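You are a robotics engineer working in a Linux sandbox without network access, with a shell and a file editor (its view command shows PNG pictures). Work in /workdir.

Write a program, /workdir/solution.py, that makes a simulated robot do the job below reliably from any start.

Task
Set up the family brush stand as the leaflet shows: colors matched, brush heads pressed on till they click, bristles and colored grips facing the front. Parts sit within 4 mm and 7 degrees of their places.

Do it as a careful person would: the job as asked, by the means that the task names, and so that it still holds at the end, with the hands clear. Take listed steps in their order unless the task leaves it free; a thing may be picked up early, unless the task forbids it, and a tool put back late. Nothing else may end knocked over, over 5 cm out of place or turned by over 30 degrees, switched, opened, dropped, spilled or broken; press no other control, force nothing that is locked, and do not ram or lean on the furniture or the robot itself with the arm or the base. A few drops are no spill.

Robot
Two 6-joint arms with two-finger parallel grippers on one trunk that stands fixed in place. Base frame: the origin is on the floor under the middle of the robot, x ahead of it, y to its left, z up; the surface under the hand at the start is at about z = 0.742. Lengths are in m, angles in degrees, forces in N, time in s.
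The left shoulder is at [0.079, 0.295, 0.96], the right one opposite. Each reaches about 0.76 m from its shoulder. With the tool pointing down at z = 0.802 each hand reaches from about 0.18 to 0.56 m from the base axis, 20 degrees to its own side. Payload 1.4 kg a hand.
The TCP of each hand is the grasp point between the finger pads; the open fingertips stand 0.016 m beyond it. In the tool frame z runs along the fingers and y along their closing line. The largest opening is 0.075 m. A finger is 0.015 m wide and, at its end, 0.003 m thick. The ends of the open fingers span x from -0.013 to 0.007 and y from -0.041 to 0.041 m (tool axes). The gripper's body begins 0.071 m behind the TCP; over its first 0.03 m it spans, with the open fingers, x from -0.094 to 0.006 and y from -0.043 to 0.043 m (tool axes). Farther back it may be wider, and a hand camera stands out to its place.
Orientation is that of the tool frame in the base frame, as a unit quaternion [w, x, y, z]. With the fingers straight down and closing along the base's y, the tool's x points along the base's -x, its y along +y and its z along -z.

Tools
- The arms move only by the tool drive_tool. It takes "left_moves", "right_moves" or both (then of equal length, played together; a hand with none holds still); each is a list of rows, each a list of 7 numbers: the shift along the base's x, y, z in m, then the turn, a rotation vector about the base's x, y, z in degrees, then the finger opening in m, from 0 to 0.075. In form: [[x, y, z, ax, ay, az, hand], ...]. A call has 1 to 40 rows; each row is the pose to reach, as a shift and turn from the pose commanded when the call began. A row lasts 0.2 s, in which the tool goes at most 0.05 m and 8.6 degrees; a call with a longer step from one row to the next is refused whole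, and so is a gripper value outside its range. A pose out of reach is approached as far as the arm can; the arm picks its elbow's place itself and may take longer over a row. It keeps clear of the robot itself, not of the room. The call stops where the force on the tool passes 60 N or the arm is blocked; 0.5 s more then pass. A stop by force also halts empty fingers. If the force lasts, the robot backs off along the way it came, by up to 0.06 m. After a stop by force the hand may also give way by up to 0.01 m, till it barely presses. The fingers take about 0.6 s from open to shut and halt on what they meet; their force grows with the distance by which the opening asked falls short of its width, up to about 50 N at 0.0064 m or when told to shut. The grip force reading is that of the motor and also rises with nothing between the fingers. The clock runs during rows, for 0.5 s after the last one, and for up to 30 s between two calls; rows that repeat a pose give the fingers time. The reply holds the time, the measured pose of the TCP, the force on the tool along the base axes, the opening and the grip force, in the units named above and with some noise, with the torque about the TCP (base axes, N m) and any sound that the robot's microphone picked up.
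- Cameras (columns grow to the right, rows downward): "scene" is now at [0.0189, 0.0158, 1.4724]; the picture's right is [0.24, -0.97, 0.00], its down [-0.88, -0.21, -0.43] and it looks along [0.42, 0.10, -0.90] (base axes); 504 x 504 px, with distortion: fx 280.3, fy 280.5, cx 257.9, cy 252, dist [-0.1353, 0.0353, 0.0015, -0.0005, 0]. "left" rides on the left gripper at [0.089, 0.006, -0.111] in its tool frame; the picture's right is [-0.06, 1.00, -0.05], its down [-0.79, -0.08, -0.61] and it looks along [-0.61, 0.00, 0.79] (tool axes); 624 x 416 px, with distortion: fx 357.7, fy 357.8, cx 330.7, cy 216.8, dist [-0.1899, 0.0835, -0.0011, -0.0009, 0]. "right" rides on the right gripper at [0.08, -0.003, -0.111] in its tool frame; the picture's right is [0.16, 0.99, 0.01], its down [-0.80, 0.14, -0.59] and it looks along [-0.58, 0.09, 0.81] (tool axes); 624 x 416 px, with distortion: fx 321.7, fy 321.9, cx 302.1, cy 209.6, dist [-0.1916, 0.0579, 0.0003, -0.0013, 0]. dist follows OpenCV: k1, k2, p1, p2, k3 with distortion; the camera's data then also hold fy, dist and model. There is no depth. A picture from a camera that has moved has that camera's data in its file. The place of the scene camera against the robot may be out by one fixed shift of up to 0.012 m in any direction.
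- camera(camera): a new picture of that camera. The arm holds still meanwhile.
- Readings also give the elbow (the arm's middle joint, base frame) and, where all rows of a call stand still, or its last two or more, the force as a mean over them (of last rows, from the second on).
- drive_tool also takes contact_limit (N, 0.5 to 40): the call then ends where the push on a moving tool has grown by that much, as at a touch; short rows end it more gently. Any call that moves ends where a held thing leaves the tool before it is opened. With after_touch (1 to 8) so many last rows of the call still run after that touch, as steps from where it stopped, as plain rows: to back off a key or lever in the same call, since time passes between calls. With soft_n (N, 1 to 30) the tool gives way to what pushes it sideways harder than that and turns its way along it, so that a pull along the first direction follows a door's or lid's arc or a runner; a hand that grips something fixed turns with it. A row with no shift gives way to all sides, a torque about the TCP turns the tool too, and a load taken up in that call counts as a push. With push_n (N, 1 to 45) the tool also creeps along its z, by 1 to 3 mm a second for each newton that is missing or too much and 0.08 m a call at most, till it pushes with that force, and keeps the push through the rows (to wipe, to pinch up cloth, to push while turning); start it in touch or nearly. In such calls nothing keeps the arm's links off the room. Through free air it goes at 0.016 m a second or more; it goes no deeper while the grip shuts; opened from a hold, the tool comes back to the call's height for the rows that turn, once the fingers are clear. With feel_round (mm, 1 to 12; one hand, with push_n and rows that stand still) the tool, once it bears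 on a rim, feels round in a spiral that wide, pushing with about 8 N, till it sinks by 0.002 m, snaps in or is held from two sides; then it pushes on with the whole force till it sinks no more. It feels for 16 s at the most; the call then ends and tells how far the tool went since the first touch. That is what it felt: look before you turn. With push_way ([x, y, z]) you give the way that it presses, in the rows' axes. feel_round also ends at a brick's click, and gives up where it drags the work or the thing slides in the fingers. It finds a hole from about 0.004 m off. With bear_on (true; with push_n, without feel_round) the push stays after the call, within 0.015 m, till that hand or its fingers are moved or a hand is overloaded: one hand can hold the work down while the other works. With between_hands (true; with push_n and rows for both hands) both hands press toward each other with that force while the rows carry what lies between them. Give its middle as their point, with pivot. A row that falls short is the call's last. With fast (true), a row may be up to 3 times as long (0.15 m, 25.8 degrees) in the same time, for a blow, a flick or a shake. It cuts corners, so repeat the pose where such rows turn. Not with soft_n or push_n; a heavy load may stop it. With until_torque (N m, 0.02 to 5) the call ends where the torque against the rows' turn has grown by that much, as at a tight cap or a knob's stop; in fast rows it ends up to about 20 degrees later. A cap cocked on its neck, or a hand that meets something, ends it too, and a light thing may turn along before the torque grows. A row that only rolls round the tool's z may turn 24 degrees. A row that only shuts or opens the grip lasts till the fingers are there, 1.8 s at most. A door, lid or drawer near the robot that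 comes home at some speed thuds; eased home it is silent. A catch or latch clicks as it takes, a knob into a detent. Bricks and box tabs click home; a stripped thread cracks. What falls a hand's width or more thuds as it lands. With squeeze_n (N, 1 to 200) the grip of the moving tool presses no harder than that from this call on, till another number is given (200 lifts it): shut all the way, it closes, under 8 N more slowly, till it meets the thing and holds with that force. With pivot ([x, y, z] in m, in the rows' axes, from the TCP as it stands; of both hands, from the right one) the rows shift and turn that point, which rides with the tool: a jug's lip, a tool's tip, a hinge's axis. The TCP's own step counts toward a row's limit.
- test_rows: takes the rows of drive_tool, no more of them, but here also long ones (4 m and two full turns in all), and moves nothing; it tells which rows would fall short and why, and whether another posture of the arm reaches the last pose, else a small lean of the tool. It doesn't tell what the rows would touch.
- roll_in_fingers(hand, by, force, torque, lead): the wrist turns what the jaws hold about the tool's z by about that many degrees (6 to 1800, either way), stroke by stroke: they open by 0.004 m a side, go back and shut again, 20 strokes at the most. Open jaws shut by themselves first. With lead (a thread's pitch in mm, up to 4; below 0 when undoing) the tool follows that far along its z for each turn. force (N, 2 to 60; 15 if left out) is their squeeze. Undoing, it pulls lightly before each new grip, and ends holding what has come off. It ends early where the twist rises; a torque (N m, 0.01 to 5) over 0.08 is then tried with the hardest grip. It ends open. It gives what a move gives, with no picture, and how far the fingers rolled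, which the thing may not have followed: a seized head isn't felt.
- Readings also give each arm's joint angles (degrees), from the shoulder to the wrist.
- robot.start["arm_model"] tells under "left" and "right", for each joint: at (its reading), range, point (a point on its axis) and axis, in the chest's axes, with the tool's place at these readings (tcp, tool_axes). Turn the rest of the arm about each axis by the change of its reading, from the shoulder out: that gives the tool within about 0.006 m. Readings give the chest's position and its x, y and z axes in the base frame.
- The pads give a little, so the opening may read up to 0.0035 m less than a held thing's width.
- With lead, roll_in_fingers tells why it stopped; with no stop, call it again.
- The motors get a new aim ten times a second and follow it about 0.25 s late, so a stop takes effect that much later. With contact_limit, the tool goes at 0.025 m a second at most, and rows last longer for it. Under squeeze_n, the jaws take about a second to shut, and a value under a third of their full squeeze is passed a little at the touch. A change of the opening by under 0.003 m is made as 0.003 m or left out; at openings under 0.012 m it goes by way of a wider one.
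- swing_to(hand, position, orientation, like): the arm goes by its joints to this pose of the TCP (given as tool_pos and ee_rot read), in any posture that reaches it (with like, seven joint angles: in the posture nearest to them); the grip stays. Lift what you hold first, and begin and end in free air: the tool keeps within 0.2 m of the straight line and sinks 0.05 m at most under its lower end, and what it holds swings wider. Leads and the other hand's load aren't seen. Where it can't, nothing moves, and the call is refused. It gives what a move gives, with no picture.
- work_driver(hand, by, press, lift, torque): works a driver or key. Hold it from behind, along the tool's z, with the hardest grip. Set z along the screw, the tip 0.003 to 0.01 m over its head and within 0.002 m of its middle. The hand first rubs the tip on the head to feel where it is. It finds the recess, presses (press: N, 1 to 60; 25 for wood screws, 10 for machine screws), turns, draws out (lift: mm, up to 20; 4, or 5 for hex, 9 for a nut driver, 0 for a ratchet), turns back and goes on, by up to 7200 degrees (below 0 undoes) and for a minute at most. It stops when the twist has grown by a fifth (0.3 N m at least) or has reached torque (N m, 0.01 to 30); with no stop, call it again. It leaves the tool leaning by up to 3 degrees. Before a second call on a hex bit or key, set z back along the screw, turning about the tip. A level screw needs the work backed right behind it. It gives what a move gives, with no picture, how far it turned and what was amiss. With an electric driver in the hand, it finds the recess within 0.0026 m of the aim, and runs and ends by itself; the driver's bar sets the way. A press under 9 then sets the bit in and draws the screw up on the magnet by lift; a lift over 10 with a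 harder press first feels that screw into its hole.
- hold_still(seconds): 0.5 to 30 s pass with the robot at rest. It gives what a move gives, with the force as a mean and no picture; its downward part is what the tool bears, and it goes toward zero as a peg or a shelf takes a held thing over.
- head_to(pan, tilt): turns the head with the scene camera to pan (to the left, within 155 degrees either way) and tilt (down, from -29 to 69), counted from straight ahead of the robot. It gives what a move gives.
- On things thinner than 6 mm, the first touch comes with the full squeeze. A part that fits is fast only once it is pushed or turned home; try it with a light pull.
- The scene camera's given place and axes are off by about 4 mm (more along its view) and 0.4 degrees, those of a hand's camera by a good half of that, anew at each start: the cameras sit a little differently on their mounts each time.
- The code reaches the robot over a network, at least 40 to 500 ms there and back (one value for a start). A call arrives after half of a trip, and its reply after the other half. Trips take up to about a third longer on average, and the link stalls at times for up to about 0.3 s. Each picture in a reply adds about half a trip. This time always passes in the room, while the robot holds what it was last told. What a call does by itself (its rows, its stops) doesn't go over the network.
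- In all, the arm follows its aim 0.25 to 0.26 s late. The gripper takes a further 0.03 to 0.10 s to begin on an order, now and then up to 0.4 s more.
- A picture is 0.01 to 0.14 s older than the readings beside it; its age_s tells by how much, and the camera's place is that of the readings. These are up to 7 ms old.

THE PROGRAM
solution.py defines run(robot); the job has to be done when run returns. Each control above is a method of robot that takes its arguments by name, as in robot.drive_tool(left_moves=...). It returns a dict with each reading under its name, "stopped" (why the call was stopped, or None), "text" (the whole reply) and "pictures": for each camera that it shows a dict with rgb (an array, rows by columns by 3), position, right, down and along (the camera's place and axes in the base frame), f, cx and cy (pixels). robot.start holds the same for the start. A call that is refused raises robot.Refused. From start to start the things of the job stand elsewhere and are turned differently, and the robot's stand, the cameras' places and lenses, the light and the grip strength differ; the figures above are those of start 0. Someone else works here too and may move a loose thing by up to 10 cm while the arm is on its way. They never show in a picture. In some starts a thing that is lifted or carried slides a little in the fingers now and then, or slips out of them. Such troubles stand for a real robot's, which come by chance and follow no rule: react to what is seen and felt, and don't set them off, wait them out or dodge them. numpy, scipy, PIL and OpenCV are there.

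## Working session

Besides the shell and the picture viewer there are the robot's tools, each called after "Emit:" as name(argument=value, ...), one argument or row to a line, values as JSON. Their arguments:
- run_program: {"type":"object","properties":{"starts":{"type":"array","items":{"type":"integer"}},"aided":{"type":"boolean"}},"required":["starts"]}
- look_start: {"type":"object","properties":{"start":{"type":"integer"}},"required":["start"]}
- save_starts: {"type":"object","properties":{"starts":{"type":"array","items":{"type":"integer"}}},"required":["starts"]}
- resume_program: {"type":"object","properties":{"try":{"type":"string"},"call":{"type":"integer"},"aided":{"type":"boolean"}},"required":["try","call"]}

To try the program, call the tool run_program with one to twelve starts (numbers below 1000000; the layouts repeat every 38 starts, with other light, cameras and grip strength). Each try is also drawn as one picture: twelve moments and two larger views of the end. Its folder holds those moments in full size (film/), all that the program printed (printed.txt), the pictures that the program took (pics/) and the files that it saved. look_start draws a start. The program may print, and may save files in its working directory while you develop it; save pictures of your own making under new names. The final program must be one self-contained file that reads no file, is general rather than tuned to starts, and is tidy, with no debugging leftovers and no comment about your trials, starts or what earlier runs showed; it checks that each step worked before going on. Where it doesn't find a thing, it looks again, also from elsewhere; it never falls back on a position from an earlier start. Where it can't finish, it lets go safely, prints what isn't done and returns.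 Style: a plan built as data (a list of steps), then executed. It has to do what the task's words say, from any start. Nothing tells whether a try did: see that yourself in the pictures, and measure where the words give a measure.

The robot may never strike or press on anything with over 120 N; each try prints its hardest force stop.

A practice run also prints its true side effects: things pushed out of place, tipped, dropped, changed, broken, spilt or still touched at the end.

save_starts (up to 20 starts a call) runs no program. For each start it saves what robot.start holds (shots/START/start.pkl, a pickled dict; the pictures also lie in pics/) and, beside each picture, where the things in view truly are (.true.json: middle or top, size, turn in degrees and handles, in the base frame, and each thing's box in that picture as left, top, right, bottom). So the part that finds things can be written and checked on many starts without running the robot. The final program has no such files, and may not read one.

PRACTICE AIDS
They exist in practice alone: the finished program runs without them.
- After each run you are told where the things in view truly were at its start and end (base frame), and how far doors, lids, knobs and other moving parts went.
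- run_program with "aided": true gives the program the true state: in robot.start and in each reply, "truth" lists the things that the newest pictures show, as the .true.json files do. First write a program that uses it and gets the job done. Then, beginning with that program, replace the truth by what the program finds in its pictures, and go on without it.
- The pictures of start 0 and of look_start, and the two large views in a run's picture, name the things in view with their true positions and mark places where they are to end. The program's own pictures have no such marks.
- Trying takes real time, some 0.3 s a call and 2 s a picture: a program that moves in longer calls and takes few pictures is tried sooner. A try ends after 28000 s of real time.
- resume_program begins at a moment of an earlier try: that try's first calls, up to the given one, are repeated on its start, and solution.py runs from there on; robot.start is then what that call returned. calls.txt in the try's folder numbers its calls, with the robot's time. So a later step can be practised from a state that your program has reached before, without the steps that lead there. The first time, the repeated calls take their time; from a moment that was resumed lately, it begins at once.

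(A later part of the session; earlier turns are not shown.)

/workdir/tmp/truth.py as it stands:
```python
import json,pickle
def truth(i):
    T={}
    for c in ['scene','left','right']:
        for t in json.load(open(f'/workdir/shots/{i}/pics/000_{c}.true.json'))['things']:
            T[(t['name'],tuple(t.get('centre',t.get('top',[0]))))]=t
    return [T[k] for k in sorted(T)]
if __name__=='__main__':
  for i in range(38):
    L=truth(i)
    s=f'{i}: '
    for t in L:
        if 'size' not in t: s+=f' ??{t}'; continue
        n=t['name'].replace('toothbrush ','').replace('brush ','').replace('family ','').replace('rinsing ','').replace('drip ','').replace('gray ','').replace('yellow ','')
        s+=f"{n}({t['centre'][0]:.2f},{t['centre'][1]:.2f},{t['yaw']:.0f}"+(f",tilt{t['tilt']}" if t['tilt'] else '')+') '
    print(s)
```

View /workdir/runs/004_start0/film.png

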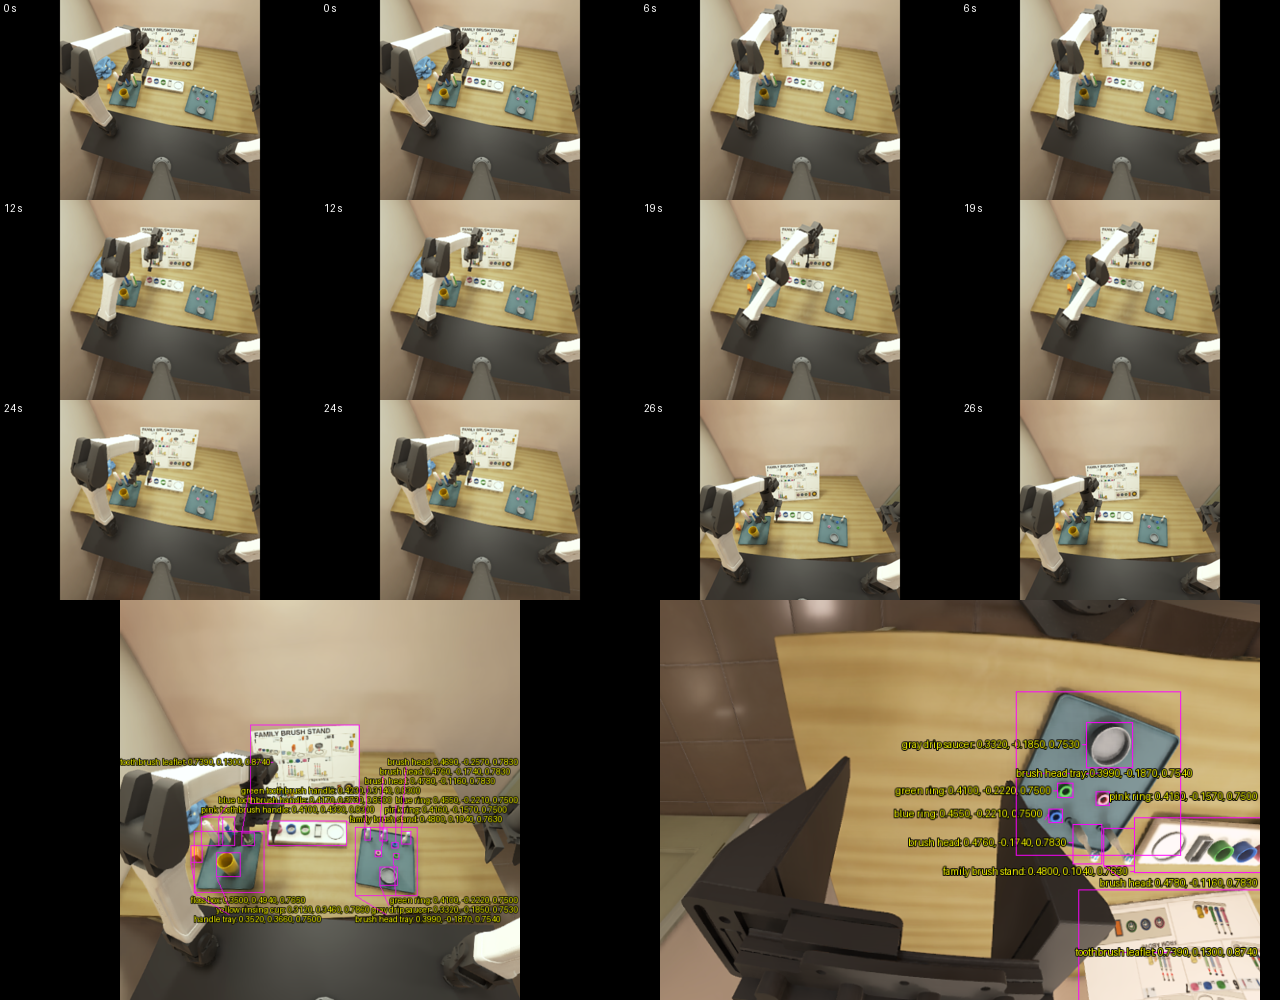

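```bash
cd /workdir; python3 -c "
import cv2, numpy as np, glob
fs=sorted(glob.glob('runs/004_start0/pics/0*_left.png'))[1:]
ims=[cv2.imread(f)[::-1,::-1] for f in fs]
m=np.vstack([np.hstack(ims[r*2:r*2+2]) for r in range(5)])
cv2.imwrite('tmp/a.png',m)
"
```

```text
(no output)
```

View /workdir/tmp/a.png

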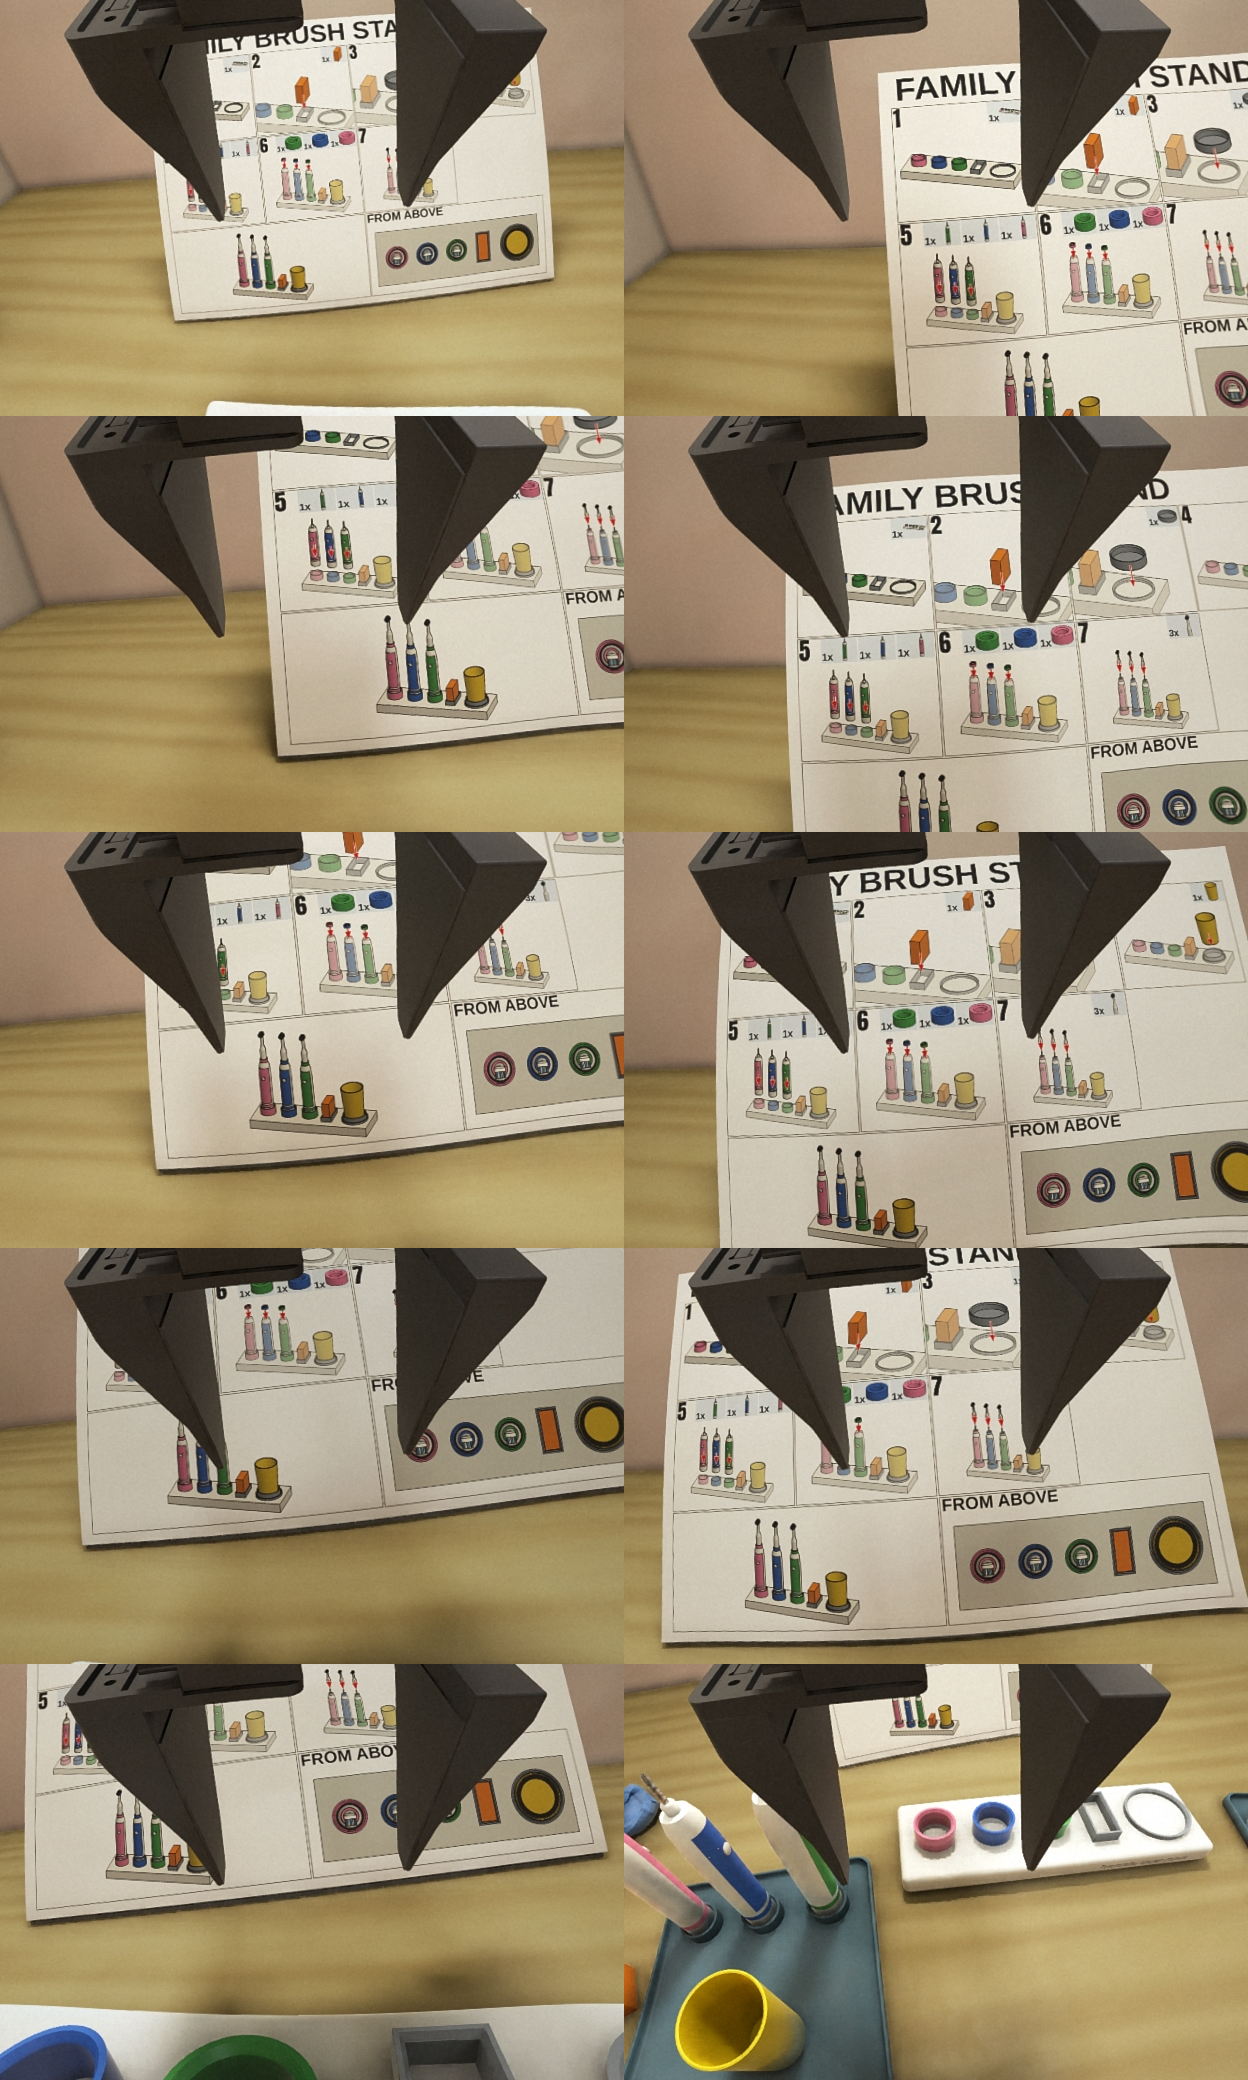

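```bash
cd /workdir; cat > tmp/kin0.py <<'E'
import pickle, numpy as np, re
from scipy.spatial.transform import Rotation as Rot
np.set_printoptions(precision=4, suppress=True, linewidth=200)
def fk(m,q):
    R=np.eye(3); t=np.zeros(3)
    for a0,p,ax,a in zip(m['at'],m['point'],m['axis'],q):
        ax=np.array(ax)
        if not ax.any(): continue
        Ri=Rot.from_rotvec(ax/np.linalg.norm(ax)*np.radians(a-a0)).as_matrix(); p=np.array(p)
        t=R@(p-Ri@p)+t; R=R@Ri
    return R@np.array(m['tcp'])+t+[0,0,0.96], R@np.array(m['tool_axes']).T
if __name__=='__main__':
    for s in (0,1,2):
      d=pickle.load(open(f'shots/{s}/start.pkl','rb'))
      for side in ('left','right'):
        m=d['arm_model'][side]
        q=[0,0,0,90,90,90,0]
        R=np.eye(3); t=np.zeros(3)
        for a0,p,ax,a in zip(m['at'],m['point'],m['axis'],q):
            ax=np.array(ax)
            if not ax.any(): continue
            p=np.array(p); print('  ',R@p+t,R@ax)
            Ri=Rot.from_rotvec(ax/np.linalg.norm(ax)*np.radians(a-a0)).as_matrix()
            t=R@(p-Ri@p)+t; R=R@Ri
        print(side,fk(m,q)[0],fk(m,q)[1].ravel())
    d=pickle.load(open('shots/0/start.pkl','rb'))
    print(fk(d['arm_model']['left'],[13.9, 18.4, 0.0, 99.4, 61.8, 90.5, 13.9]))
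    print(fk(d['arm_model']['left'],[22.3, 14.5, 0.0, 77.7, 85.8, 90.3, 21.2]))
    for s in range(0,12):
      d=pickle.load(open(f'shots/{s}/start.pkl','rb'))
      for side in ('left','right'):
        c=d['pictures'][side]; q=d[side+'_ee_rot']; R=Rot.from_quat([*q[1:],q[0]]).as_matrix()
        print(s,side,R.T@(c['position']-d[side+'_tool_pos']),R.T@c['along'],R.T@c['right'],c['f'],c['cx'],c['cy'],c['dist'],c['rgb'].shape)
      c=d['pictures']['scene']; print('    scene',c['position'],c['f'],c['dist'],c['rgb'].shape)
E
python3 tmp/kin0.py
```

```text
   [ 0.06    0.3    -0.0409] [ 0.  0. -1.]
   [0.08 0.3  0.  ] [0. 1. 0.]
   [0.08   0.2999 0.264 ] [0. 1. 0.]
   [0.325  0.2999 0.324 ] [0. 1. 0.]
   [0.3645 0.3    0.25  ] [ 1. -0. -0.]
   [0.325  0.2999 0.2147] [0. 0. 1.]
left [0.281  0.3    1.0437] [-1.      0.0001 -0.      0.      1.     -0.      0.     -0.0001 -1.    ]
   [ 0.06   -0.3    -0.0409] [0. 0. 1.]
   [ 0.08 -0.3   0.  ] [0. 1. 0.]
   [ 0.08  -0.3    0.264] [ 0.  1. -0.]
   [ 0.325  -0.2999  0.324 ] [ 0.  1. -0.]
   [ 0.3645 -0.3     0.25  ] [-1.      0.0001  0.0001]
   [ 0.325  -0.3     0.2146] [-0.0001 -0.0001 -1.    ]
right [ 0.281  -0.3     1.0437] [-1.      0.     -0.0001  0.      1.     -0.0001  0.0001 -0.0001 -1.    ]
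   [ 0.06    0.3    -0.0409] [ 0.  0. -1.]
   [0.08   0.2999 0.    ] [-0.  1.  0.]
   [0.08  0.3   0.264] [-0.  1. -0.]
   [0.325 0.3   0.324] [-0.  1. -0.]
   [0.3645 0.3    0.25  ] [ 1.  0. -0.]
   [0.325  0.3    0.2147] [ 0. -0.  1.]
left [0.281  0.3    1.0437] [-1.      0.     -0.      0.      1.      0.      0.0001  0.     -1.    ]
   [ 0.06   -0.3    -0.0409] [0. 0. 1.]
   [ 0.08 -0.3   0.  ] [0. 1. 0.]
   [ 0.08  -0.3    0.264] [0. 1. 0.]
   [ 0.325  -0.2999  0.324 ] [0. 1. 0.]
   [ 0.3645 -0.3     0.25  ] [-1.     -0.     -0.0001]
   [ 0.325  -0.3     0.2147] [ 0.  0. -1.]
right [ 0.281  -0.3     1.0437] [-1.     -0.0001  0.     -0.0001  1.      0.     -0.0001 -0.     -1.    ]
   [ 0.06    0.3    -0.0409] [ 0.  0. -1.]
   [0.08 0.3  0.  ] [-0.0001  1.      0.    ]
   [0.08  0.3   0.264] [-0.0001  1.     -0.    ]
   [0.325 0.3   0.324] [-0.0001  1.     -0.    ]
   [0.3645 0.3    0.25  ] [ 1.      0.0001 -0.    ]
   [0.325  0.3    0.2147] [ 0.0001 -0.      1.    ]
left [0.281  0.3    1.0437] [-1.     -0.0001 -0.0001 -0.0001  1.      0.      0.      0.0001 -1.    ]
   [ 0.06   -0.3    -0.0409] [0. 0. 1.]
   [ 0.08 -0.3   0.  ] [-0.      0.9999  0.    ]
   [ 0.08  -0.3    0.264] [-0.      0.9999  0.    ]
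   [ 0.325 -0.3    0.324] [-0.      0.9999  0.    ]
   [ 0.3645 -0.3     0.25  ] [-1.     -0.      0.0001]
   [ 0.325  -0.3     0.2147] [-0.     -0.0001 -1.    ]
right [ 0.281  -0.3001  1.0437] [-1.      0.0001 -0.      0.0001  1.     -0.0001  0.0001 -0.     -1.    ]
(array([0.3558, 0.2174, 0.9086]), array([[-1.    , -0.    ,  0.0088],
       [ 0.    ,  1.    ,  0.0068],
       [-0.0088,  0.0067, -1.    ]]))
(array([0.3324, 0.172 , 1.0244]), array([[-0.9992,  0.0193,  0.0342],
       [ 0.019 ,  0.9998, -0.0084],
       [-0.0344, -0.0078, -0.9994]]))
0 left [ 0.0891  0.0038 -0.1113] [-0.6073  0.0046  0.7944] [-0.0574  0.9972 -0.0497] 357.7 330.7 216.8 [-0.1899  0.0835 -0.0011 -0.0009  0.    ] (416, 624, 3)
0 right [ 0.0801 -0.0028 -0.1102] [-0.5794  0.089   0.8101] [0.1616 0.9869 0.0072] 321.7 302.1 209.6 [-0.1916  0.0579  0.0003 -0.0013  0.    ] (416, 624, 3)
    scene [0.0189 0.0158 1.4724] 280.3 [-0.1353  0.0353  0.0015 -0.0005  0.    ] (504, 504, 3)
1 left [ 0.0862  0.0083 -0.1106] [-0.5649 -0.0864  0.8205] [-0.0889  0.9951  0.0435] 358.4 323.8 216.8 [-0.2     0.0482 -0.0008 -0.0003  0.    ] (416, 624, 3)
1 right [ 0.078  -0.0023 -0.1094] [-0.5962  0.1126  0.7949] [ 0.1715  0.9852 -0.011 ] 321.3 316.0 205.8 [-0.2     0.0566 -0.0027  0.0011  0.    ] (416, 624, 3)
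    scene [0.0401 0.013  1.4941] 292.5 [-0.1157  0.0087  0.0014 -0.0016  0.    ] (504, 504, 3)
2 left [ 0.0845  0.0114 -0.112 ] [-0.6368 -0.1129  0.7626] [-0.0719  0.9937  0.087 ] 365.6 311.6 220.5 [-0.2     0.0654 -0.0003 -0.0003  0.    ] (416, 624, 3)
2 right [ 0.0801 -0.0025 -0.1081] [-0.5724  0.0705  0.8169] [0.152  0.9881 0.0213] 402.2 321.6 217.5 [-0.1812  0.0444  0.0023  0.0004  0.    ] (416, 624, 3)
    scene [0.0162 0.0054 1.4691] 261.3 [-0.0799  0.0275  0.0009 -0.001   0.    ] (504, 504, 3)
3 left [ 0.0843  0.0046 -0.1107] [-0.5461 -0.0266  0.8373] [-0.0672  0.9976 -0.0121] 361.5 318.1 211.0 [-0.2     0.0441  0.0016 -0.0011  0.    ] (416, 624, 3)
3 right [ 0.0857 -0.0053 -0.1106] [-0.6161  0.1283  0.7771] [ 0.1993  0.98   -0.0037] 372.2 311.2 212.8 [-0.1645  0.0364  0.0014 -0.0001  0.    ] (416, 624, 3)
    scene [ 0.031  -0.0082  1.4823] 236.7 [-0.115   0.0313 -0.0008 -0.0011  0.    ] (504, 504, 3)
4 left [ 0.0766  0.0109 -0.1076] [-0.601  -0.0467  0.7978] [-0.0933  0.9956 -0.012 ] 367.2 306.3 197.4 [-0.1756  0.0529  0.0008  0.0014  0.    ] (416, 624, 3)
4 right [ 0.0799 -0.0041 -0.1113] [-0.6036  0.0656  0.7947] [0.1485 0.9885 0.0311] 364.3 315.9 203.9 [-0.1846  0.0522  0.0009 -0.0007  0.    ] (416, 624, 3)
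    scene [0.033  0.0085 1.4845] 298.6 [-0.0748  0.0204 -0.0001  0.0008  0.    ] (504, 504, 3)
5 left [ 0.0777  0.0094 -0.1064] [-0.5932 -0.0805  0.801 ] [-0.1687  0.9853 -0.0259] 375.9 310.4 203.5 [-0.1581  0.038  -0.0003  0.0024  0.    ] (416, 624, 3)
5 right [ 0.0822 -0.0112 -0.1057] [-0.5503  0.0535  0.8331] [0.16   0.9862 0.0423] 355.1 299.6 204.4 [-0.1501  0.0359 -0.0009  0.0009  0.    ] (416, 624, 3)
    scene [0.0237 0.0195 1.4773] 235.3 [-0.0926  0.0252  0.0003  0.0008  0.    ] (504, 504, 3)
6 left [ 0.0784  0.0069 -0.1095] [-0.633  -0.1189  0.7649] [-0.1385  0.9896  0.0394] 337.3 322.9 202.8 [-0.2     0.0471  0.     -0.0012  0.    ] (416, 624, 3)
6 right [ 0.0788 -0.0125 -0.1068] [-0.5706  0.108   0.814 ] [0.2072 0.9782 0.0155] 405.5 313.7 200.0 [-0.2     0.0465  0.0006  0.0014  0.    ] (416, 624, 3)
    scene [0.0234 0.0168 1.4763] 247.7 [-0.1171  0.0289 -0.0006 -0.0008  0.    ] (504, 504, 3)
7 left [ 0.0842  0.0029 -0.1081] [-0.5889 -0.1119  0.8004] [-0.1969  0.9804 -0.0079] 328.2 319.5 217.1 [-0.1682  0.0423 -0.0021  0.0004  0.    ] (416, 624, 3)
7 right [ 0.079  -0.0112 -0.1064] [-0.6602  0.1114  0.7428] [ 0.0907  0.9936 -0.0683] 337.5 327.2 195.5 [-0.1728  0.0512  0.0013  0.0003  0.    ] (416, 624, 3)
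    scene [0.0239 0.0076 1.4754] 253.4 [-0.0797  0.0197  0.0018  0.0002  0.    ] (504, 504, 3)
8 left [ 0.0876  0.0053 -0.1092] [-0.584  -0.0436  0.8106] [-0.1624  0.9846 -0.0641] 355.6 312.1 206.9 [-0.183   0.0557  0.0011  0.0004  0.    ] (416, 624, 3)
8 right [ 0.0855 -0.0135 -0.1101] [-0.6766  0.041   0.7351] [0.1521 0.9847 0.0851] 349.5 304.5 208.3 [-0.2     0.0436 -0.0013  0.0001  0.    ] (416, 624, 3)
    scene [0.0193 0.0082 1.4717] 286.6 [-0.1323  0.0211  0.0017 -0.0006  0.    ] (504, 504, 3)
9 left [ 0.0858  0.0087 -0.1102] [-0.5455 -0.0623  0.8358] [-0.1641  0.9859 -0.0336] 381.4 321.2 215.0 [-0.1779  0.0384 -0.0004 -0.0009  0.    ] (416, 624, 3)
9 right [ 0.0851 -0.014  -0.1091] [-0.5443  0.104   0.8323] [ 0.0506  0.9945 -0.0912] 382.8 295.5 207.1 [-0.2     0.0372 -0.0002  0.0009  0.    ] (416, 624, 3)
    scene [0.0334 0.0055 1.4847] 310.0 [-0.1343  0.0269  0.0009 -0.0002  0.    ] (504, 504, 3)
10 left [ 0.088   0.011  -0.1121] [-0.5585 -0.0023  0.8295] [-0.0342  0.9992 -0.0202] 380.2 293.3 219.0 [-0.1634  0.0478 -0.0002 -0.      0.    ] (416, 624, 3)
10 right [ 0.0831 -0.0029 -0.108 ] [-0.6389  0.1166  0.7604] [ 0.1012  0.9925 -0.0672] 354.3 293.3 204.7 [-0.1677  0.0301  0.0009 -0.0004  0.    ] (416, 624, 3)
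    scene [ 0.0182 -0.0037  1.4704] 243.7 [-0.1522  0.0493 -0.0005  0.0004  0.    ] (504, 504, 3)
11 left [ 0.0777  0.0047 -0.1078] [-0.6087 -0.0066  0.7933] [0.0151 0.9998 0.02  ] 375.6 312.9 213.8 [-0.1806  0.0466 -0.0001 -0.0007  0.    ] (416, 624, 3)
11 right [ 0.0832 -0.0048 -0.1087] [-0.6514  0.049   0.7572] [ 0.0646  0.9979 -0.0091] 347.3 302.6 204.5 [-0.1612  0.0245  0.0013 -0.0009  0.    ] (416, 624, 3)
    scene [0.0223 0.0093 1.4742] 246.3 [-0.0848  0.0087 -0.0004 -0.0001  0.    ] (504, 504, 3)
```

```bash
cd /workdir; cat > tmp/base.py <<'E'
import numpy as np, cv2, pickle, time
from scipy.spatial.transform import Rotation as Rot
np.set_printoptions(precision=4, suppress=True, linewidth=200)
DOWN=np.diag([-1.,1.,-1.])
def q2R(q): return Rot.from_quat([q[1],q[2],q[3],q[0]]).as_matrix()
def R2q(R):
    q=Rot.from_matrix(R).as_quat(); return [float(q[3]),float(q[0]),float(q[1]),float(q[2])]
def Rz(a):
    c,s=np.cos(np.radians(a)),np.sin(np.radians(a)); return np.array([[c,-s,0],[s,c,0],[0,0,1.]])
def Ry(a):
    c,s=np.cos(np.radians(a)),np.sin(np.radians(a)); return np.array([[c,0,s],[0,1.,0],[-s,0,c]])
def Rx(a):
    c,s=np.cos(np.radians(a)),np.sin(np.radians(a)); return np.array([[1.,0,0],[0,c,-s],[0,s,c]])
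def rvec(R): return np.degrees(cv2.Rodrigues(np.ascontiguousarray(R))[0].ravel())
def rmat(v): return cv2.Rodrigues(np.radians(np.asarray(v,float)))[0]
def ori(yaw=0,pitch=0,roll=0): return Rz(yaw)@Ry(-pitch)@Rz(roll)@DOWN
SG={'left':1,'right':-1}
LO=np.array([-148,-88,2,-88,2,-118.]); HI=np.array([173,118,175,88,178,118.])
def fk(side,q):
    s=SG[side]; A=Rz(-s*q[0]); p=np.array([0.06,0.3*s,0.96])+A@[0.02,0,0]
    p=p+A@Ry(q[1])@[0,0,0.264]+A@Ry(q[1]+q[2]-90)@[0.245,0,0.06]
    B=A@Ry(q[1]+q[2]+q[3]-180); p=p+B@[0,0,-0.074]
    R=B@Rx(s*(q[4]-90))@Rz(s*q[5])@DOWN
    return p+R@[0.044,0,0.1663],R
def ik(side,p,R):
    s=SG[side]; w=np.asarray(p)-R@[0.044,0,0.1663]-[0.06,0.3*s,0.96]
    az=np.degrees(np.arctan2(w[1],w[0])); M=Rz(-az)@R@DOWN
    a=np.degrees(np.arcsin(np.clip(-M[1,2],-1,1))); phi=np.degrees(np.arctan2(M[0,2],M[2,2])); b=np.degrees(np.arctan2(M[1,0],M[1,1]))
    r=np.hypot(w[0],w[1])+0.074*np.sin(np.radians(phi))-0.02; h=w[2]+0.074*np.cos(np.radians(phi))
    l1,l2=0.264,np.hypot(0.245,0.06); d=np.hypot(r,h)
    c=(d*d-l1*l1-l2*l2)/(2*l1*l2)
    if abs(c)>1: return None
    e=np.arccos(c); q1=np.degrees(np.arctan2(r,h)-np.arctan2(l2*np.sin(e),l1+l2*np.cos(e)))
    q3=np.degrees(e+np.arctan2(0.06,0.245))
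    return np.array([-s*az,q1,q3,phi+180-q1-q3,90+s*a,s*b])
def margin(side,p,R):
    q=ik(side,p,R)
    if q is None: return -99
    return min((q-LO).min(),(HI-q).min(),q[2]-25)
def jq(o,side):
    j=o[side+'_joint angles']; return np.array([j[0],j[1],j[3],j[4],j[5],j[6]])
LOG=[]
class Arm:
    def __init__(s,robot,side):
        s.r=robot; s.side=side; s.last=robot.start
        s.p=np.array(robot.start[side+'_tool_pos']); s.R=q2R(robot.start[side+'_ee_rot']); s.g=min(0.075,robot.start[side+'_finger_gap'])
    def pos(s): return np.array(s.last[s.side+'_tool_pos'])
    def rot(s): return q2R(s.last[s.side+'_ee_rot'])
    def play(s,poses,g=None,quiet=False,**kw):
        g=s.g if g is None else g
        while poses:
            part,poses=poses[:40],poses[40:]
            rows=[[float(v) for v in (*(p-s.p),*rvec(R@s.R.T),g)] for p,R in part]
            out=s.r.drive_tool(**{s.side+'_moves':rows},**kw)
            s.p,s.R=part[-1]; s.g=g; s.last=out
            out['cmd']=(s.side,s.p,s.R,g,kw); LOG.append(out)
        if not quiet:
            q=ik(s.side,s.p,s.R)
            extra=[l for l in out['text'].split('\n') if not l.startswith(('left_','right_','chest','head pan','time_s','left joints','right joints'))]
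            print(len(LOG),s.side,'cmd',s.p,'err',((s.pos()-s.p)*1000).round(1),'rerr',rvec(s.rot()@s.R.T).round(1),'qerr',None if q is None else (ik(s.side,s.pos(),s.rot())-q).round(2),'F',out[s.side+'_force'],'gap',out[s.side+'_finger_gap'],out[s.side+'_finger_force'],'stop',out['stopped'],extra or '')
        return out
    def go(s,p=None,R=None,g=None,step=0.03,astep=7,hold=0,**kw):
        p=s.p if p is None else np.array(p,float); R=s.R if R is None else R
        d=p-s.p; rv=rvec(R@s.R.T)
        n=int(max(1,np.ceil(np.linalg.norm(d)/step),np.ceil(np.linalg.norm(rv)/astep)))
        poses=[(s.p+d*k/n,rmat(rv*k/n)@s.R) for k in range(1,n+1)]
        m=min(margin(s.side,*x) for x in poses)
        if m<1: print('UNREACHABLE',p,m); return None
        return s.play(poses+[poses[-1]]*hold,g,**kw)
    def jgo(s,p,R,g=None,hold=0,**kw):
        if margin(s.side,p,R)<1: print('UNREACHABLE',p,margin(s.side,p,R)); return None
        a=ik(s.side,s.p,s.R); b=ik(s.side,p,R); n=1
        while True:
            poses=[fk(s.side,a+(b-a)*k/n) for k in range(n+1)]
            if all(np.linalg.norm(x[0]-y[0])<0.035 and np.linalg.norm(rvec(x[1]@y[1].T))<8 for x,y in zip(poses,poses[1:])): break
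            n+=1
        return s.play(poses[1:]+[poses[-1]]*hold,g,**kw)
    def settle(s,p,R,n=3,**kw):
        for _ in range(n):
            s.go(s.p+p-s.pos(),R@s.rot().T@s.R,**kw)
    def shot(s,cam=None):
        out=s.r.camera(camera=cam or s.side); out['read']={k:v for k,v in s.last.items() if k not in('pictures','truth')}; LOG.append(out); return out
def lookpose(target,dist,yaw,pitch,roll=0,lift=0.25):
    """tool pose whose camera has the target at dist, above the middle of the picture"""
    R=ori(yaw,pitch,roll); ax=R@(np.array([-0.6,0,0.8])+lift*np.array([0.8,0,0.6])); ax/=np.linalg.norm(ax)
    return np.array(target)-dist*ax-R@[0.083,0,-0.11],R
def dump(name='log.pkl'): pickle.dump(LOG,open(name,'wb'))
def things(o):
    T={}
    for t in o['truth']: T.setdefault(t['name'],[]).append(t)
    return T
E
cat > tmp/t1.py <<'E'
import sys; sys.path.insert(0,'tmp')
from base import *
d=pickle.load(open('shots/0/start.pkl','rb'))
for s in SG:
    print(fk(s,jq(d,s))[0],d[s+'_tool_pos'],ik(s,d[s+'_tool_pos'],q2R(d[s+'_ee_rot'])),jq(d,s))
print('max radius by z and pitch')
for z in (0.75,0.78,0.82,0.86,0.9,0.94,0.98,1.02,1.06):
    row=[]
    for pit in (0,10,20,30,40,50,60,70,80,90):
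        rs=[r for r in np.arange(0.1,0.9,0.005) if margin('left',[0.06+r,0.3,z],ori(0,pit))>4]
        row.append(f'{min(rs):.2f}-{max(rs):.2f}' if rs else '   --    ')
    print(z,' '.join(row))
from truth import truth
for i in range(38):
    T={t['name']:t for t in truth(i)}
    if 'family brush stand' not in T: continue
    st=T['family brush stand']; c=np.array(st['centre'][:2]); u=np.array([np.cos(np.radians(st['yaw'])),np.sin(np.radians(st['yaw']))])
    s=f"{i:2d} yaw {st['yaw']:5.0f} "
    for side in SG:
        b=np.array([0.06,0.3*SG[side]])
        s+=side+' '+' '.join(f'{np.linalg.norm(c+k*u-b):.2f}' for k in (-0.11,-0.06,-0.01,0.035,0.1))+'  '
    s+=' handles '+' '.join(f"{np.linalg.norm(np.array(t['centre'][:2])-[0.06,0.3]):.2f}" for t in truth(i) if 'brush handle' in t['name'])
    s+=' heads '+' '.join(f"{np.linalg.norm(np.array(t['centre'][:2])-[0.06,-0.3]):.2f}" for t in truth(i) if 'brush head'==t['name'])
    s+=' rings '+' '.join(f"{np.linalg.norm(np.array(t['centre'][:2])-[0.06,-0.3]):.2f}" for t in truth(i) if ' ring' in t['name'])
    print(s)
E
python3 tmp/t1.py
```

```text
[0.3252 0.2255 0.9653] [0.3247, 0.2258, 0.965] [13.7496  9.8412 97.248  72.7692 90.3881 13.52  ] [13.8  9.9 97.1 72.8 90.4 13.5]
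[ 0.2856 -0.4255  0.9951] [0.2858, -0.4251, 0.9953] [-24.5422   6.3015  94.649   79.8486  90.737  -23.9641] [-24.6   6.3  94.7  79.8  90.8 -24. ]
max radius by z and pitch
0.75 0.10-0.49 0.12-0.53 0.16-0.57 0.21-0.61 0.25-0.65 0.28-0.69 0.34-0.72 0.44-0.74 0.53-0.75 0.60-0.74
0.78 0.10-0.48 0.10-0.53 0.15-0.57 0.20-0.61 0.24-0.65 0.28-0.69 0.31-0.72 0.41-0.74 0.51-0.75 0.59-0.75
0.82 0.10-0.48 0.10-0.52 0.10-0.56 0.16-0.61 0.22-0.65 0.27-0.69 0.31-0.72 0.35-0.74 0.48-0.76 0.57-0.76
0.86 0.10-0.47 0.10-0.51 0.10-0.55 0.10-0.60 0.12-0.64 0.23-0.68 0.30-0.71 0.34-0.74 0.42-0.76 0.54-0.77
0.9 0.10-0.45 0.10-0.50 0.10-0.54 0.10-0.58 0.10-0.63 0.15-0.67 0.24-0.71 0.32-0.74 0.35-0.76 0.49-0.77
0.94 0.10-0.41 0.10-0.48 0.10-0.52 0.10-0.57 0.10-0.61 0.13-0.66 0.18-0.70 0.21-0.73 0.33-0.76 0.39-0.77
0.98 0.10-0.36 0.10-0.44 0.10-0.50 0.10-0.55 0.10-0.60 0.10-0.64 0.15-0.69 0.20-0.72 0.23-0.75 0.35-0.77
1.02    --     0.13-0.39 0.10-0.47 0.10-0.52 0.10-0.57 0.10-0.62 0.13-0.67 0.17-0.71 0.21-0.74 0.24-0.76
1.06    --        --     0.15-0.42 0.11-0.49 0.10-0.55 0.10-0.60 0.13-0.65 0.15-0.69 0.19-0.73 0.23-0.75
 0 yaw   -88 left 0.42 0.44 0.46 0.48 0.52  right 0.66 0.62 0.59 0.56 0.52   handles 0.36 0.36 0.37 heads 0.41 0.43 0.46 rings 0.40 0.36 0.38
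 1 yaw   -89 left 0.50 0.51 0.52 0.54 0.56  right 0.76 0.72 0.69 0.66 0.62   handles 0.47 0.47 0.48 heads 0.47 0.49 0.52 rings 0.48 0.44 0.45
 2 yaw    -8 left 0.35 0.40 0.45 0.49 0.56  right 0.59 0.61 0.64 0.66 0.70   handles 0.47 0.45 0.44 heads 0.32 0.37 0.40 rings 0.36 0.34 0.29
 3 yaw    13 left 0.52 0.55 0.58 0.61 0.66  right 0.44 0.49 0.53 0.58 0.64   handles 0.49 0.50 0.49 heads 0.44 0.47 0.47 rings 0.39 0.34 0.40
 4 yaw   160 left 0.66 0.61 0.56 0.51 0.45  right 0.69 0.66 0.63 0.61 0.58   handles 0.48 0.46 0.45 heads 0.50 0.50 0.52 rings 0.47 0.41 0.36
 5 yaw   128 left 0.52 0.47 0.42 0.38 0.32  right 0.51 0.51 0.52 0.52 0.54   handles 0.30 0.30 0.30 heads 0.38 0.41 0.38 rings 0.36 0.32 0.41
 6 yaw   -63 left 0.34 0.37 0.41 0.45 0.50  right 0.62 0.59 0.57 0.56 0.54   handles 0.38 0.36 0.36 heads 0.37 0.38 0.42 rings 0.34 0.28 0.36
 7 yaw   174 left 0.56 0.51 0.47 0.43 0.37  right 0.61 0.57 0.54 0.51 0.47   handles 0.36 0.35 0.38 heads 0.34 0.35 0.38 rings 0.33 0.30 0.19
 8 yaw   -23 left 0.39 0.44 0.49 0.53 0.60  right 0.59 0.61 0.63 0.65 0.68   handles 0.47 0.48 0.47 heads 0.50 0.49 0.47 rings 0.39 0.47 0.38
 9 yaw    -9 left 0.39 0.43 0.48 0.52 0.58  right 0.48 0.51 0.54 0.57 0.62   handles 0.45 0.45 0.45 heads 0.41 0.43 0.45 rings 0.39 0.31 0.40
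10 yaw   167 left 0.62 0.57 0.52 0.48 0.42  right 0.62 0.59 0.55 0.52 0.49   handles 0.41 0.43 0.42 heads 0.52 rings 0.46 0.44 0.39
11 yaw   -71 left 0.34 0.37 0.41 0.44 0.50  right 0.58 0.55 0.52 0.50 0.48   handles 0.33 0.34 0.32 heads 0.38 0.37 0.38 rings 0.32 0.35 0.23
12 yaw   177 left 0.63 0.58 0.53 0.49 0.43  right 0.71 0.67 0.64 0.60 0.56   handles 0.48 0.52 0.50 heads 0.41 0.46 0.51 rings 0.43 0.36 0.47
13 yaw  -135 left 0.61 0.59 0.57 0.56 0.55  right 0.70 0.65 0.60 0.56 0.50   handles 0.49 0.51 0.49 heads 0.48 0.48 0.51 rings 0.41 0.39 0.43
14 yaw   -17 left 0.37 0.42 0.47 0.51 0.58  right 0.56 0.58 0.60 0.62 0.66   handles 0.38 0.38 0.38 heads 0.43 0.43 0.47 rings 0.43 0.35 0.41
15 yaw  -170 left 0.53 0.48 0.44 0.40 0.35  right 0.70 0.66 0.62 0.59 0.54   handles 0.42 0.42 heads 0.40 0.45 0.43 rings 0.27 0.38 0.34
16 yaw    31 left 0.38 0.39 0.41 0.43 0.47  right 0.41 0.45 0.50 0.55 0.61   handles 0.41 0.38 0.37 heads 0.36 0.37 0.37 rings 0.29 0.32 0.36
17 yaw    17 left 0.45 0.48 0.51 0.55 0.59  right 0.48 0.52 0.57 0.61 0.67   handles 0.48 0.50 heads 0.45 0.47 0.46 rings 0.39 0.47 0.41
18 yaw    31 left 0.35 0.38 0.42 0.45 0.51  right 0.58 0.62 0.67 0.71 0.77   handles 0.45 0.40 0.42 heads 0.44 0.51 0.48 rings 0.38 0.42 0.44
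19 yaw   -18 left 0.43 0.48 0.53 0.57 0.63  right 0.56 0.58 0.60 0.63 0.67   handles 0.45 0.46 0.45 heads 0.49 0.49 0.48 rings 0.46 0.41 0.42
20 yaw   149 left 0.59 0.54 0.49 0.45 0.38  right 0.63 0.61 0.60 0.58 0.57   handles 0.48 0.46 0.47 heads 0.48 0.49 0.49 rings 0.45 0.43 0.44
21 yaw   -46 left 0.41 0.46 0.51 0.55 0.62  right 0.47 0.47 0.48 0.49 0.51   handles 0.34 0.38 0.36 heads 0.39 0.43 0.43 rings 0.36 0.27 0.33
22 yaw   -81 left 0.46 0.49 0.52 0.55 0.60  right 0.60 0.57 0.55 0.53 0.51   handles 0.45 0.46 0.46 heads 0.46 0.46 0.46 rings 0.43 0.47 0.42
23 yaw    28 left 0.40 0.42 0.44 0.46 0.50  right 0.41 0.46 0.50 0.55 0.61   handles 0.37 0.39 0.37 heads 0.39 0.43 0.42 rings 0.36 0.32 0.38
24 yaw   158 left 0.49 0.44 0.39 0.35 0.28  right 0.65 0.63 0.61 0.60 0.59   handles 0.37 0.40 0.43 heads 0.43 0.45 0.51 rings 0.42 0.30 0.45
25 yaw  -130 left 0.56 0.54 0.52 0.51 0.50  right 0.71 0.66 0.61 0.57 0.50   handles 0.48 0.48 0.48 heads 0.46 0.49 0.51 rings 0.46 0.41 0.38
26 yaw   -30 left 0.39 0.44 0.49 0.53 0.60  right 0.49 0.50 0.52 0.54 0.57   handles 0.42 0.41 0.44 heads 0.43 0.42 0.42 rings 0.35 0.30 0.36
27 yaw   161 left 0.57 0.52 0.47 0.43 0.36  right 0.60 0.57 0.54 0.52 0.50   handles 0.44 0.42 0.42 heads 0.35 0.36 0.38 rings 0.26 0.33 0.36
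28 yaw   174 left 0.62 0.58 0.53 0.49 0.43  right 0.67 0.63 0.59 0.56 0.51   handles 0.50 0.49 0.48 heads 0.49 0.49 rings 0.42 0.35 0.42
29 yaw   -32 left 0.38 0.43 0.48 0.53 0.59  right 0.47 0.48 0.50 0.51 0.54   handles 0.45 0.46 0.47 heads 0.33 0.36 0.39 rings 0.20 0.35 0.27
30 yaw   112 left 0.56 0.51 0.47 0.43 0.38  right 0.47 0.48 0.49 0.51 0.54   handles 0.36 0.37 0.36 heads 0.34 0.34 0.36 rings 0.21 0.31 0.36
31 yaw    19 left 0.37 0.39 0.42 0.45 0.49  right 0.41 0.45 0.49 0.53 0.59   handles 0.34 0.33 0.33 heads 0.38 0.37 0.43 rings 0.29 0.33 0.38
32 yaw  -108 left 0.50 0.50 0.50 0.51 0.52  right 0.71 0.67 0.63 0.59 0.53   handles 0.45 0.48 0.42 heads 0.46 0.49 0.51 rings 0.32 0.46 0.37
33 yaw    -2 left 0.45 0.50 0.54 0.58 0.64  right 0.48 0.51 0.55 0.59 0.64   handles 0.47 0.47 0.48 heads 0.45 0.45 0.47 rings 0.40 0.34 0.44
34 yaw   -47 left 0.36 0.41 0.46 0.50 0.57  right 0.49 0.48 0.48 0.48 0.50   handles 0.35 0.34 0.35 heads 0.39 0.39 0.40 rings 0.31 0.30 0.34
35 yaw     1 left 0.44 0.48 0.53 0.57 0.63  right 0.58 0.61 0.65 0.69 0.74   handles 0.45 0.50 0.47 heads 0.53 0.50 0.52 rings 0.49 0.38 0.47
36 yaw    57 left 0.57 0.56 0.56 0.57 0.58  right 0.49 0.53 0.58 0.62 0.68   handles 0.44 0.44 heads 0.48 0.49 0.51 rings 0.37 0.44 0.32
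37 yaw   -97 left 0.57 0.59 0.61 0.63 0.67  right 0.62 0.59 0.56 0.53 0.51   handles 0.55 0.57 0.53 heads 0.47 0.46 0.46 rings 0.39 0.50 0.40
```

```bash
cd /workdir; cat tmp/base.py > solution.py; cat >> solution.py <<'E'
def run(robot):
    L=Arm(robot,'left'); Rr=Arm(robot,'right')
    T=things(robot.start)
    # stand views, left
    st=np.array(T['family brush stand'][0]['centre'])
    L.jgo([0.36,0.15,0.98],ori(-20,10))
    for tgt,dist,yaw,pit in [(st,0.32,0,0),(st,0.30,-25,-10),(st+[0,0.07,0],0.2,-10,0),(st+[0,-0.06,0],0.2,-20,0),(st+[0,0.07,0],0.19,-10,20),(st+[0,-0.06,0],0.19,-20,20),(st,0.3,-20,20)]:
        p,R=lookpose(tgt,dist,yaw,pit,lift=0.3 if pit<10 else 0.35)
        if L.jgo(p,R): L.shot()
    L.jgo([0.40,0.15,1.0],ori(-20,20))
    L.jgo([0.38,0.33,1.0],ori(0,20))
    hb=np.array(T['blue toothbrush handle'][0]['centre'])
    for p,R in [(hb+[0,0,0.12],ori(0,30)),(hb+[0,0,0.11],ori(0,50)),(hb+[-0.02,0,0.12],ori(-30,50)),(hb+[-0.02,0,0.12],ori(40,50)),(hb+[-0.04,0,0.12],ori(20,10)),([0.3,0.4,0.96],ori(30,0)),([0.33,0.48,0.86],ori(40,0))]:
        if L.jgo(p,R): L.shot()
    L.jgo([0.3,0.48,0.98],ori(30,10))
    hs=sorted([np.array(t['centre']) for t in T['brush head']],key=lambda c:c[1])
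    Rr.jgo([0.38,-0.25,0.95],ori(10,10))
    for p,R in [(hs[1]+[-0.01,0,0.1],ori(10,10)),(hs[1]+[0.0,0,0.07],ori(10,30)),(hs[1]+[0.02,0,0.065],ori(10,45)),(hs[1]+[0.0,0,0.07],ori(70,20)),(hs[1]+[0.0,0,0.07],ori(-60,20)),([0.42,-0.19,0.85],ori(10,0)),([0.41,-0.2,0.79],ori(10,0)),([0.35,-0.185,0.80],ori(10,0))]:
        if Rr.jgo(p,R): Rr.shot()
    Rr.jgo([0.38,-0.25,0.93],ori(10,20))
    print('small steps')
    for ax in range(3):
        for sgn in (1,-1,-1,1):
            for k in range(4):
                d=np.zeros(3); d[ax]=0.002*sgn
                Rr.go(Rr.p+d)
    Rr.go(hold=10)
    dump()
E
```

```text
(no output)
```

Emit:
run_program(
  starts=[0],
  aided=true,
)

```text
start 0: the program ran to its end; ended at 111 s after 93 calls; force stops 0; side effects: none; picture: runs/005_start0/film.png
truly, at the start (base frame, m): family brush stand middle [0.48, 0.104, 0.763], turned -88.0 degrees; pink toothbrush handle middle [0.41, 0.433, 0.83], turned 68.0 degrees; pink ring middle [0.416, -0.157, 0.75], turned 30.0 degrees; blue toothbrush handle middle [0.417, 0.373, 0.83], turned 4.0 degrees; blue ring middle [0.455, -0.221, 0.75], turned 125.0 degrees; green toothbrush handle middle [0.423, 0.314, 0.83], turned 24.0 degrees; green ring middle [0.41, -0.222, 0.75], turned -144.0 degrees; floss box middle [0.35, 0.494, 0.765], turned -61.0 degrees; gray drip saucer middle [0.332, -0.185, 0.753], turned -151.0 degrees; yellow rinsing cup middle [0.312, 0.346, 0.786], turned 98.0 degrees; brush head middle [0.478, -0.116, 0.783], turned -92.0 degrees; brush head middle [0.476, -0.174, 0.783], turned -89.0 degrees; brush head middle [0.469, -0.257, 0.783], turned -103.0 degrees; handle tray middle [0.352, 0.366, 0.75], turned -84.0 degrees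; brush head tray middle [0.399, -0.187, 0.754], turned -98.0 degrees; toothbrush leaflet middle [0.739, 0.13, 0.874], turned -80.0 degrees
truly, at the end (base frame, m): family brush stand middle [0.48, 0.104, 0.763], turned -88.0 degrees; pink toothbrush handle middle [0.41, 0.433, 0.83], turned 68.0 degrees; pink ring middle [0.416, -0.157, 0.75], turned 30.0 degrees; blue toothbrush handle middle [0.417, 0.373, 0.83], turned 4.0 degrees; blue ring middle [0.455, -0.221, 0.75], turned 125.0 degrees; green toothbrush handle middle [0.423, 0.314, 0.83], turned 24.0 degrees; green ring middle [0.41, -0.222, 0.75], turned -144.0 degrees; floss box middle [0.35, 0.494, 0.765], turned -61.0 degrees; gray drip saucer middle [0.332, -0.185, 0.753], turned -151.0 degrees; yellow rinsing cup middle [0.312, 0.346, 0.786], turned 98.0 degrees; brush head middle [0.478, -0.116, 0.783], turned -92.0 degrees; brush head middle [0.476, -0.174, 0.783], turned -89.0 degrees; brush head middle [0.469, -0.257, 0.783], turned -103.0 degrees; brush head tray middle [0.399, -0.187, 0.754], turned -98.0 degrees; handle tray middle [0.352, 0.366, 0.75], turned -84.0 degrees; blue pajama top middle [0.516, 0.641, 0.771], its own corners (two of the hem, then the upper outer ends) [[0.54, 0.653, 0.754], [0.516, 0.659, 0.743], [0.445, 0.72, 0.743], [0.556, 0.545, 0.757]], the middle of its top edge [0.468, 0.616, 0.743], 22% lying open
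d [ 0.38  -0.25   0.936] err [-2.  -3.  -4.4] rerr [-0.3 -0.   0.2] qerr [-0.35 -0.32  1.36 -1.02  0.08 -0.61] F [-0.8, -0.9, -0.2] gap 0.0751 0.1 stop None 
80 right cmd [ 0.38  -0.25   0.938] err [-2.5 -2.9 -5.2] rerr [-0.3  0.1  0.2] qerr [-0.32 -0.3   1.5  -1.07  0.08 -0.59] F [-1.0, -0.3, 0.7] gap 0.0751 0.0 stop None 
81 right cmd [ 0.38  -0.25   0.936] err [-2.8 -3.  -3.2] rerr [-0.3  0.1  0.2] qerr [-0.33 -0.45  1.19 -0.61  0.08 -0.6 ] F [-0.9, -0.5, -0.9] gap 0.0751 0.1 stop None 
82 right cmd [ 0.38  -0.25   0.934] err [-2.8 -3.  -1.3] rerr [-0.3  0.1  0.2] qerr [-0.33 -0.52  0.83 -0.18  0.08 -0.6 ] F [-1.0, 0.2, -0.7] gap 0.0751 0.0 stop None 
83 right cmd [ 0.38  -0.25   0.932] err [-2.8 -3.   0.6] rerr [-0.3  0.1  0.2] qerr [-0.33 -0.61  0.48  0.26  0.08 -0.6 ] F [-0.7, -0.3, -0.1] gap 0.0751 0.0 stop None 
84 right cmd [ 0.38 -0.25  0.93] err [-2.8 -3.   2.6] rerr [-0.3  0.1  0.2] qerr [-0.33 -0.7   0.11  0.71  0.08 -0.6 ] F [-0.4, 0.2, 0.7] gap 0.0751 0.0 stop None 
85 right cmd [ 0.38  -0.25   0.928] err [-1.1 -2.8  4.7] rerr [-0.3 -0.3  0.2] qerr [-0.33 -0.72 -0.29  0.81  0.1  -0.6 ] F [-0.1, -1.1, 0.8] gap 0.0751 0.1 stop None 
86 right cmd [ 0.38  -0.25   0.926] err [ 1.  -2.3  6.9] rerr [-0.2 -0.7  0.2] qerr [-0.28 -0.77 -0.67  0.76  0.14 -0.57] F [0.3, -0.2, 0.9] gap 0.0751 0.0 stop None 
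87 right cmd [ 0.38  -0.25   0.924] err [ 0.9 -2.2  7.6] rerr [-0.2 -0.8  0.2] qerr [-0.25 -0.93 -0.64  0.78  0.16 -0.54] F [0.7, 0.0, 0.8] gap 0.0751 0.1 stop None 
88 right cmd [ 0.38  -0.25   0.922] err [ 2.1 -2.3  9. ] rerr [-0.2 -1.1  0.2] qerr [-0.3  -0.97 -0.89  0.82  0.15 -0.6 ] F [0.2, -0.3, 1.2] gap 0.0751 0.1 stop None 
89 right cmd [ 0.38  -0.25   0.924] err [ 1.4 -2.   6.3] rerr [-0.2 -1.   0.2] qerr [-0.23 -0.87 -0.38  0.33  0.17 -0.53] F [-0.1, 0.4, -0.2] gap 0.0751 0.1 stop None 
90 right cmd [ 0.38  -0.25   0.926] err [ 1.4 -2.2  4.3] rerr [-0.2 -1.   0.2] qerr [-0.26 -0.78 -0.01 -0.13  0.16 -0.56] F [-0.8, -0.2, 0.4] gap 0.0751 0.0 stop None 
91 right cmd [ 0.38  -0.25   0.928] err [ 1.4 -2.1  2.4] rerr [-0.2 -1.   0.2] qerr [-0.25 -0.68  0.33 -0.57  0.16 -0.55] F [-1.6, -0.2, -0.3] gap 0.0751 0.1 stop None 
92 right cmd [ 0.38 -0.25  0.93] err [ 1.4 -2.   0.5] rerr [-0.2 -1.   0.2] qerr [-0.23 -0.59  0.67 -1.    0.17 -0.53] F [-1.3, -0.5, -0.8] gap 0.0751 0.1 stop None 
93 right cmd [ 0.38 -0.25  0.93] err [ 1.3 -2.1  0.4] rerr [-0.2 -1.   0.2] qerr [-0.24 -0.61  0.72 -1.03  0.17 -0.54] F [0.3, -0.1, -0.9] gap 0.0751 0.1 stop None
```

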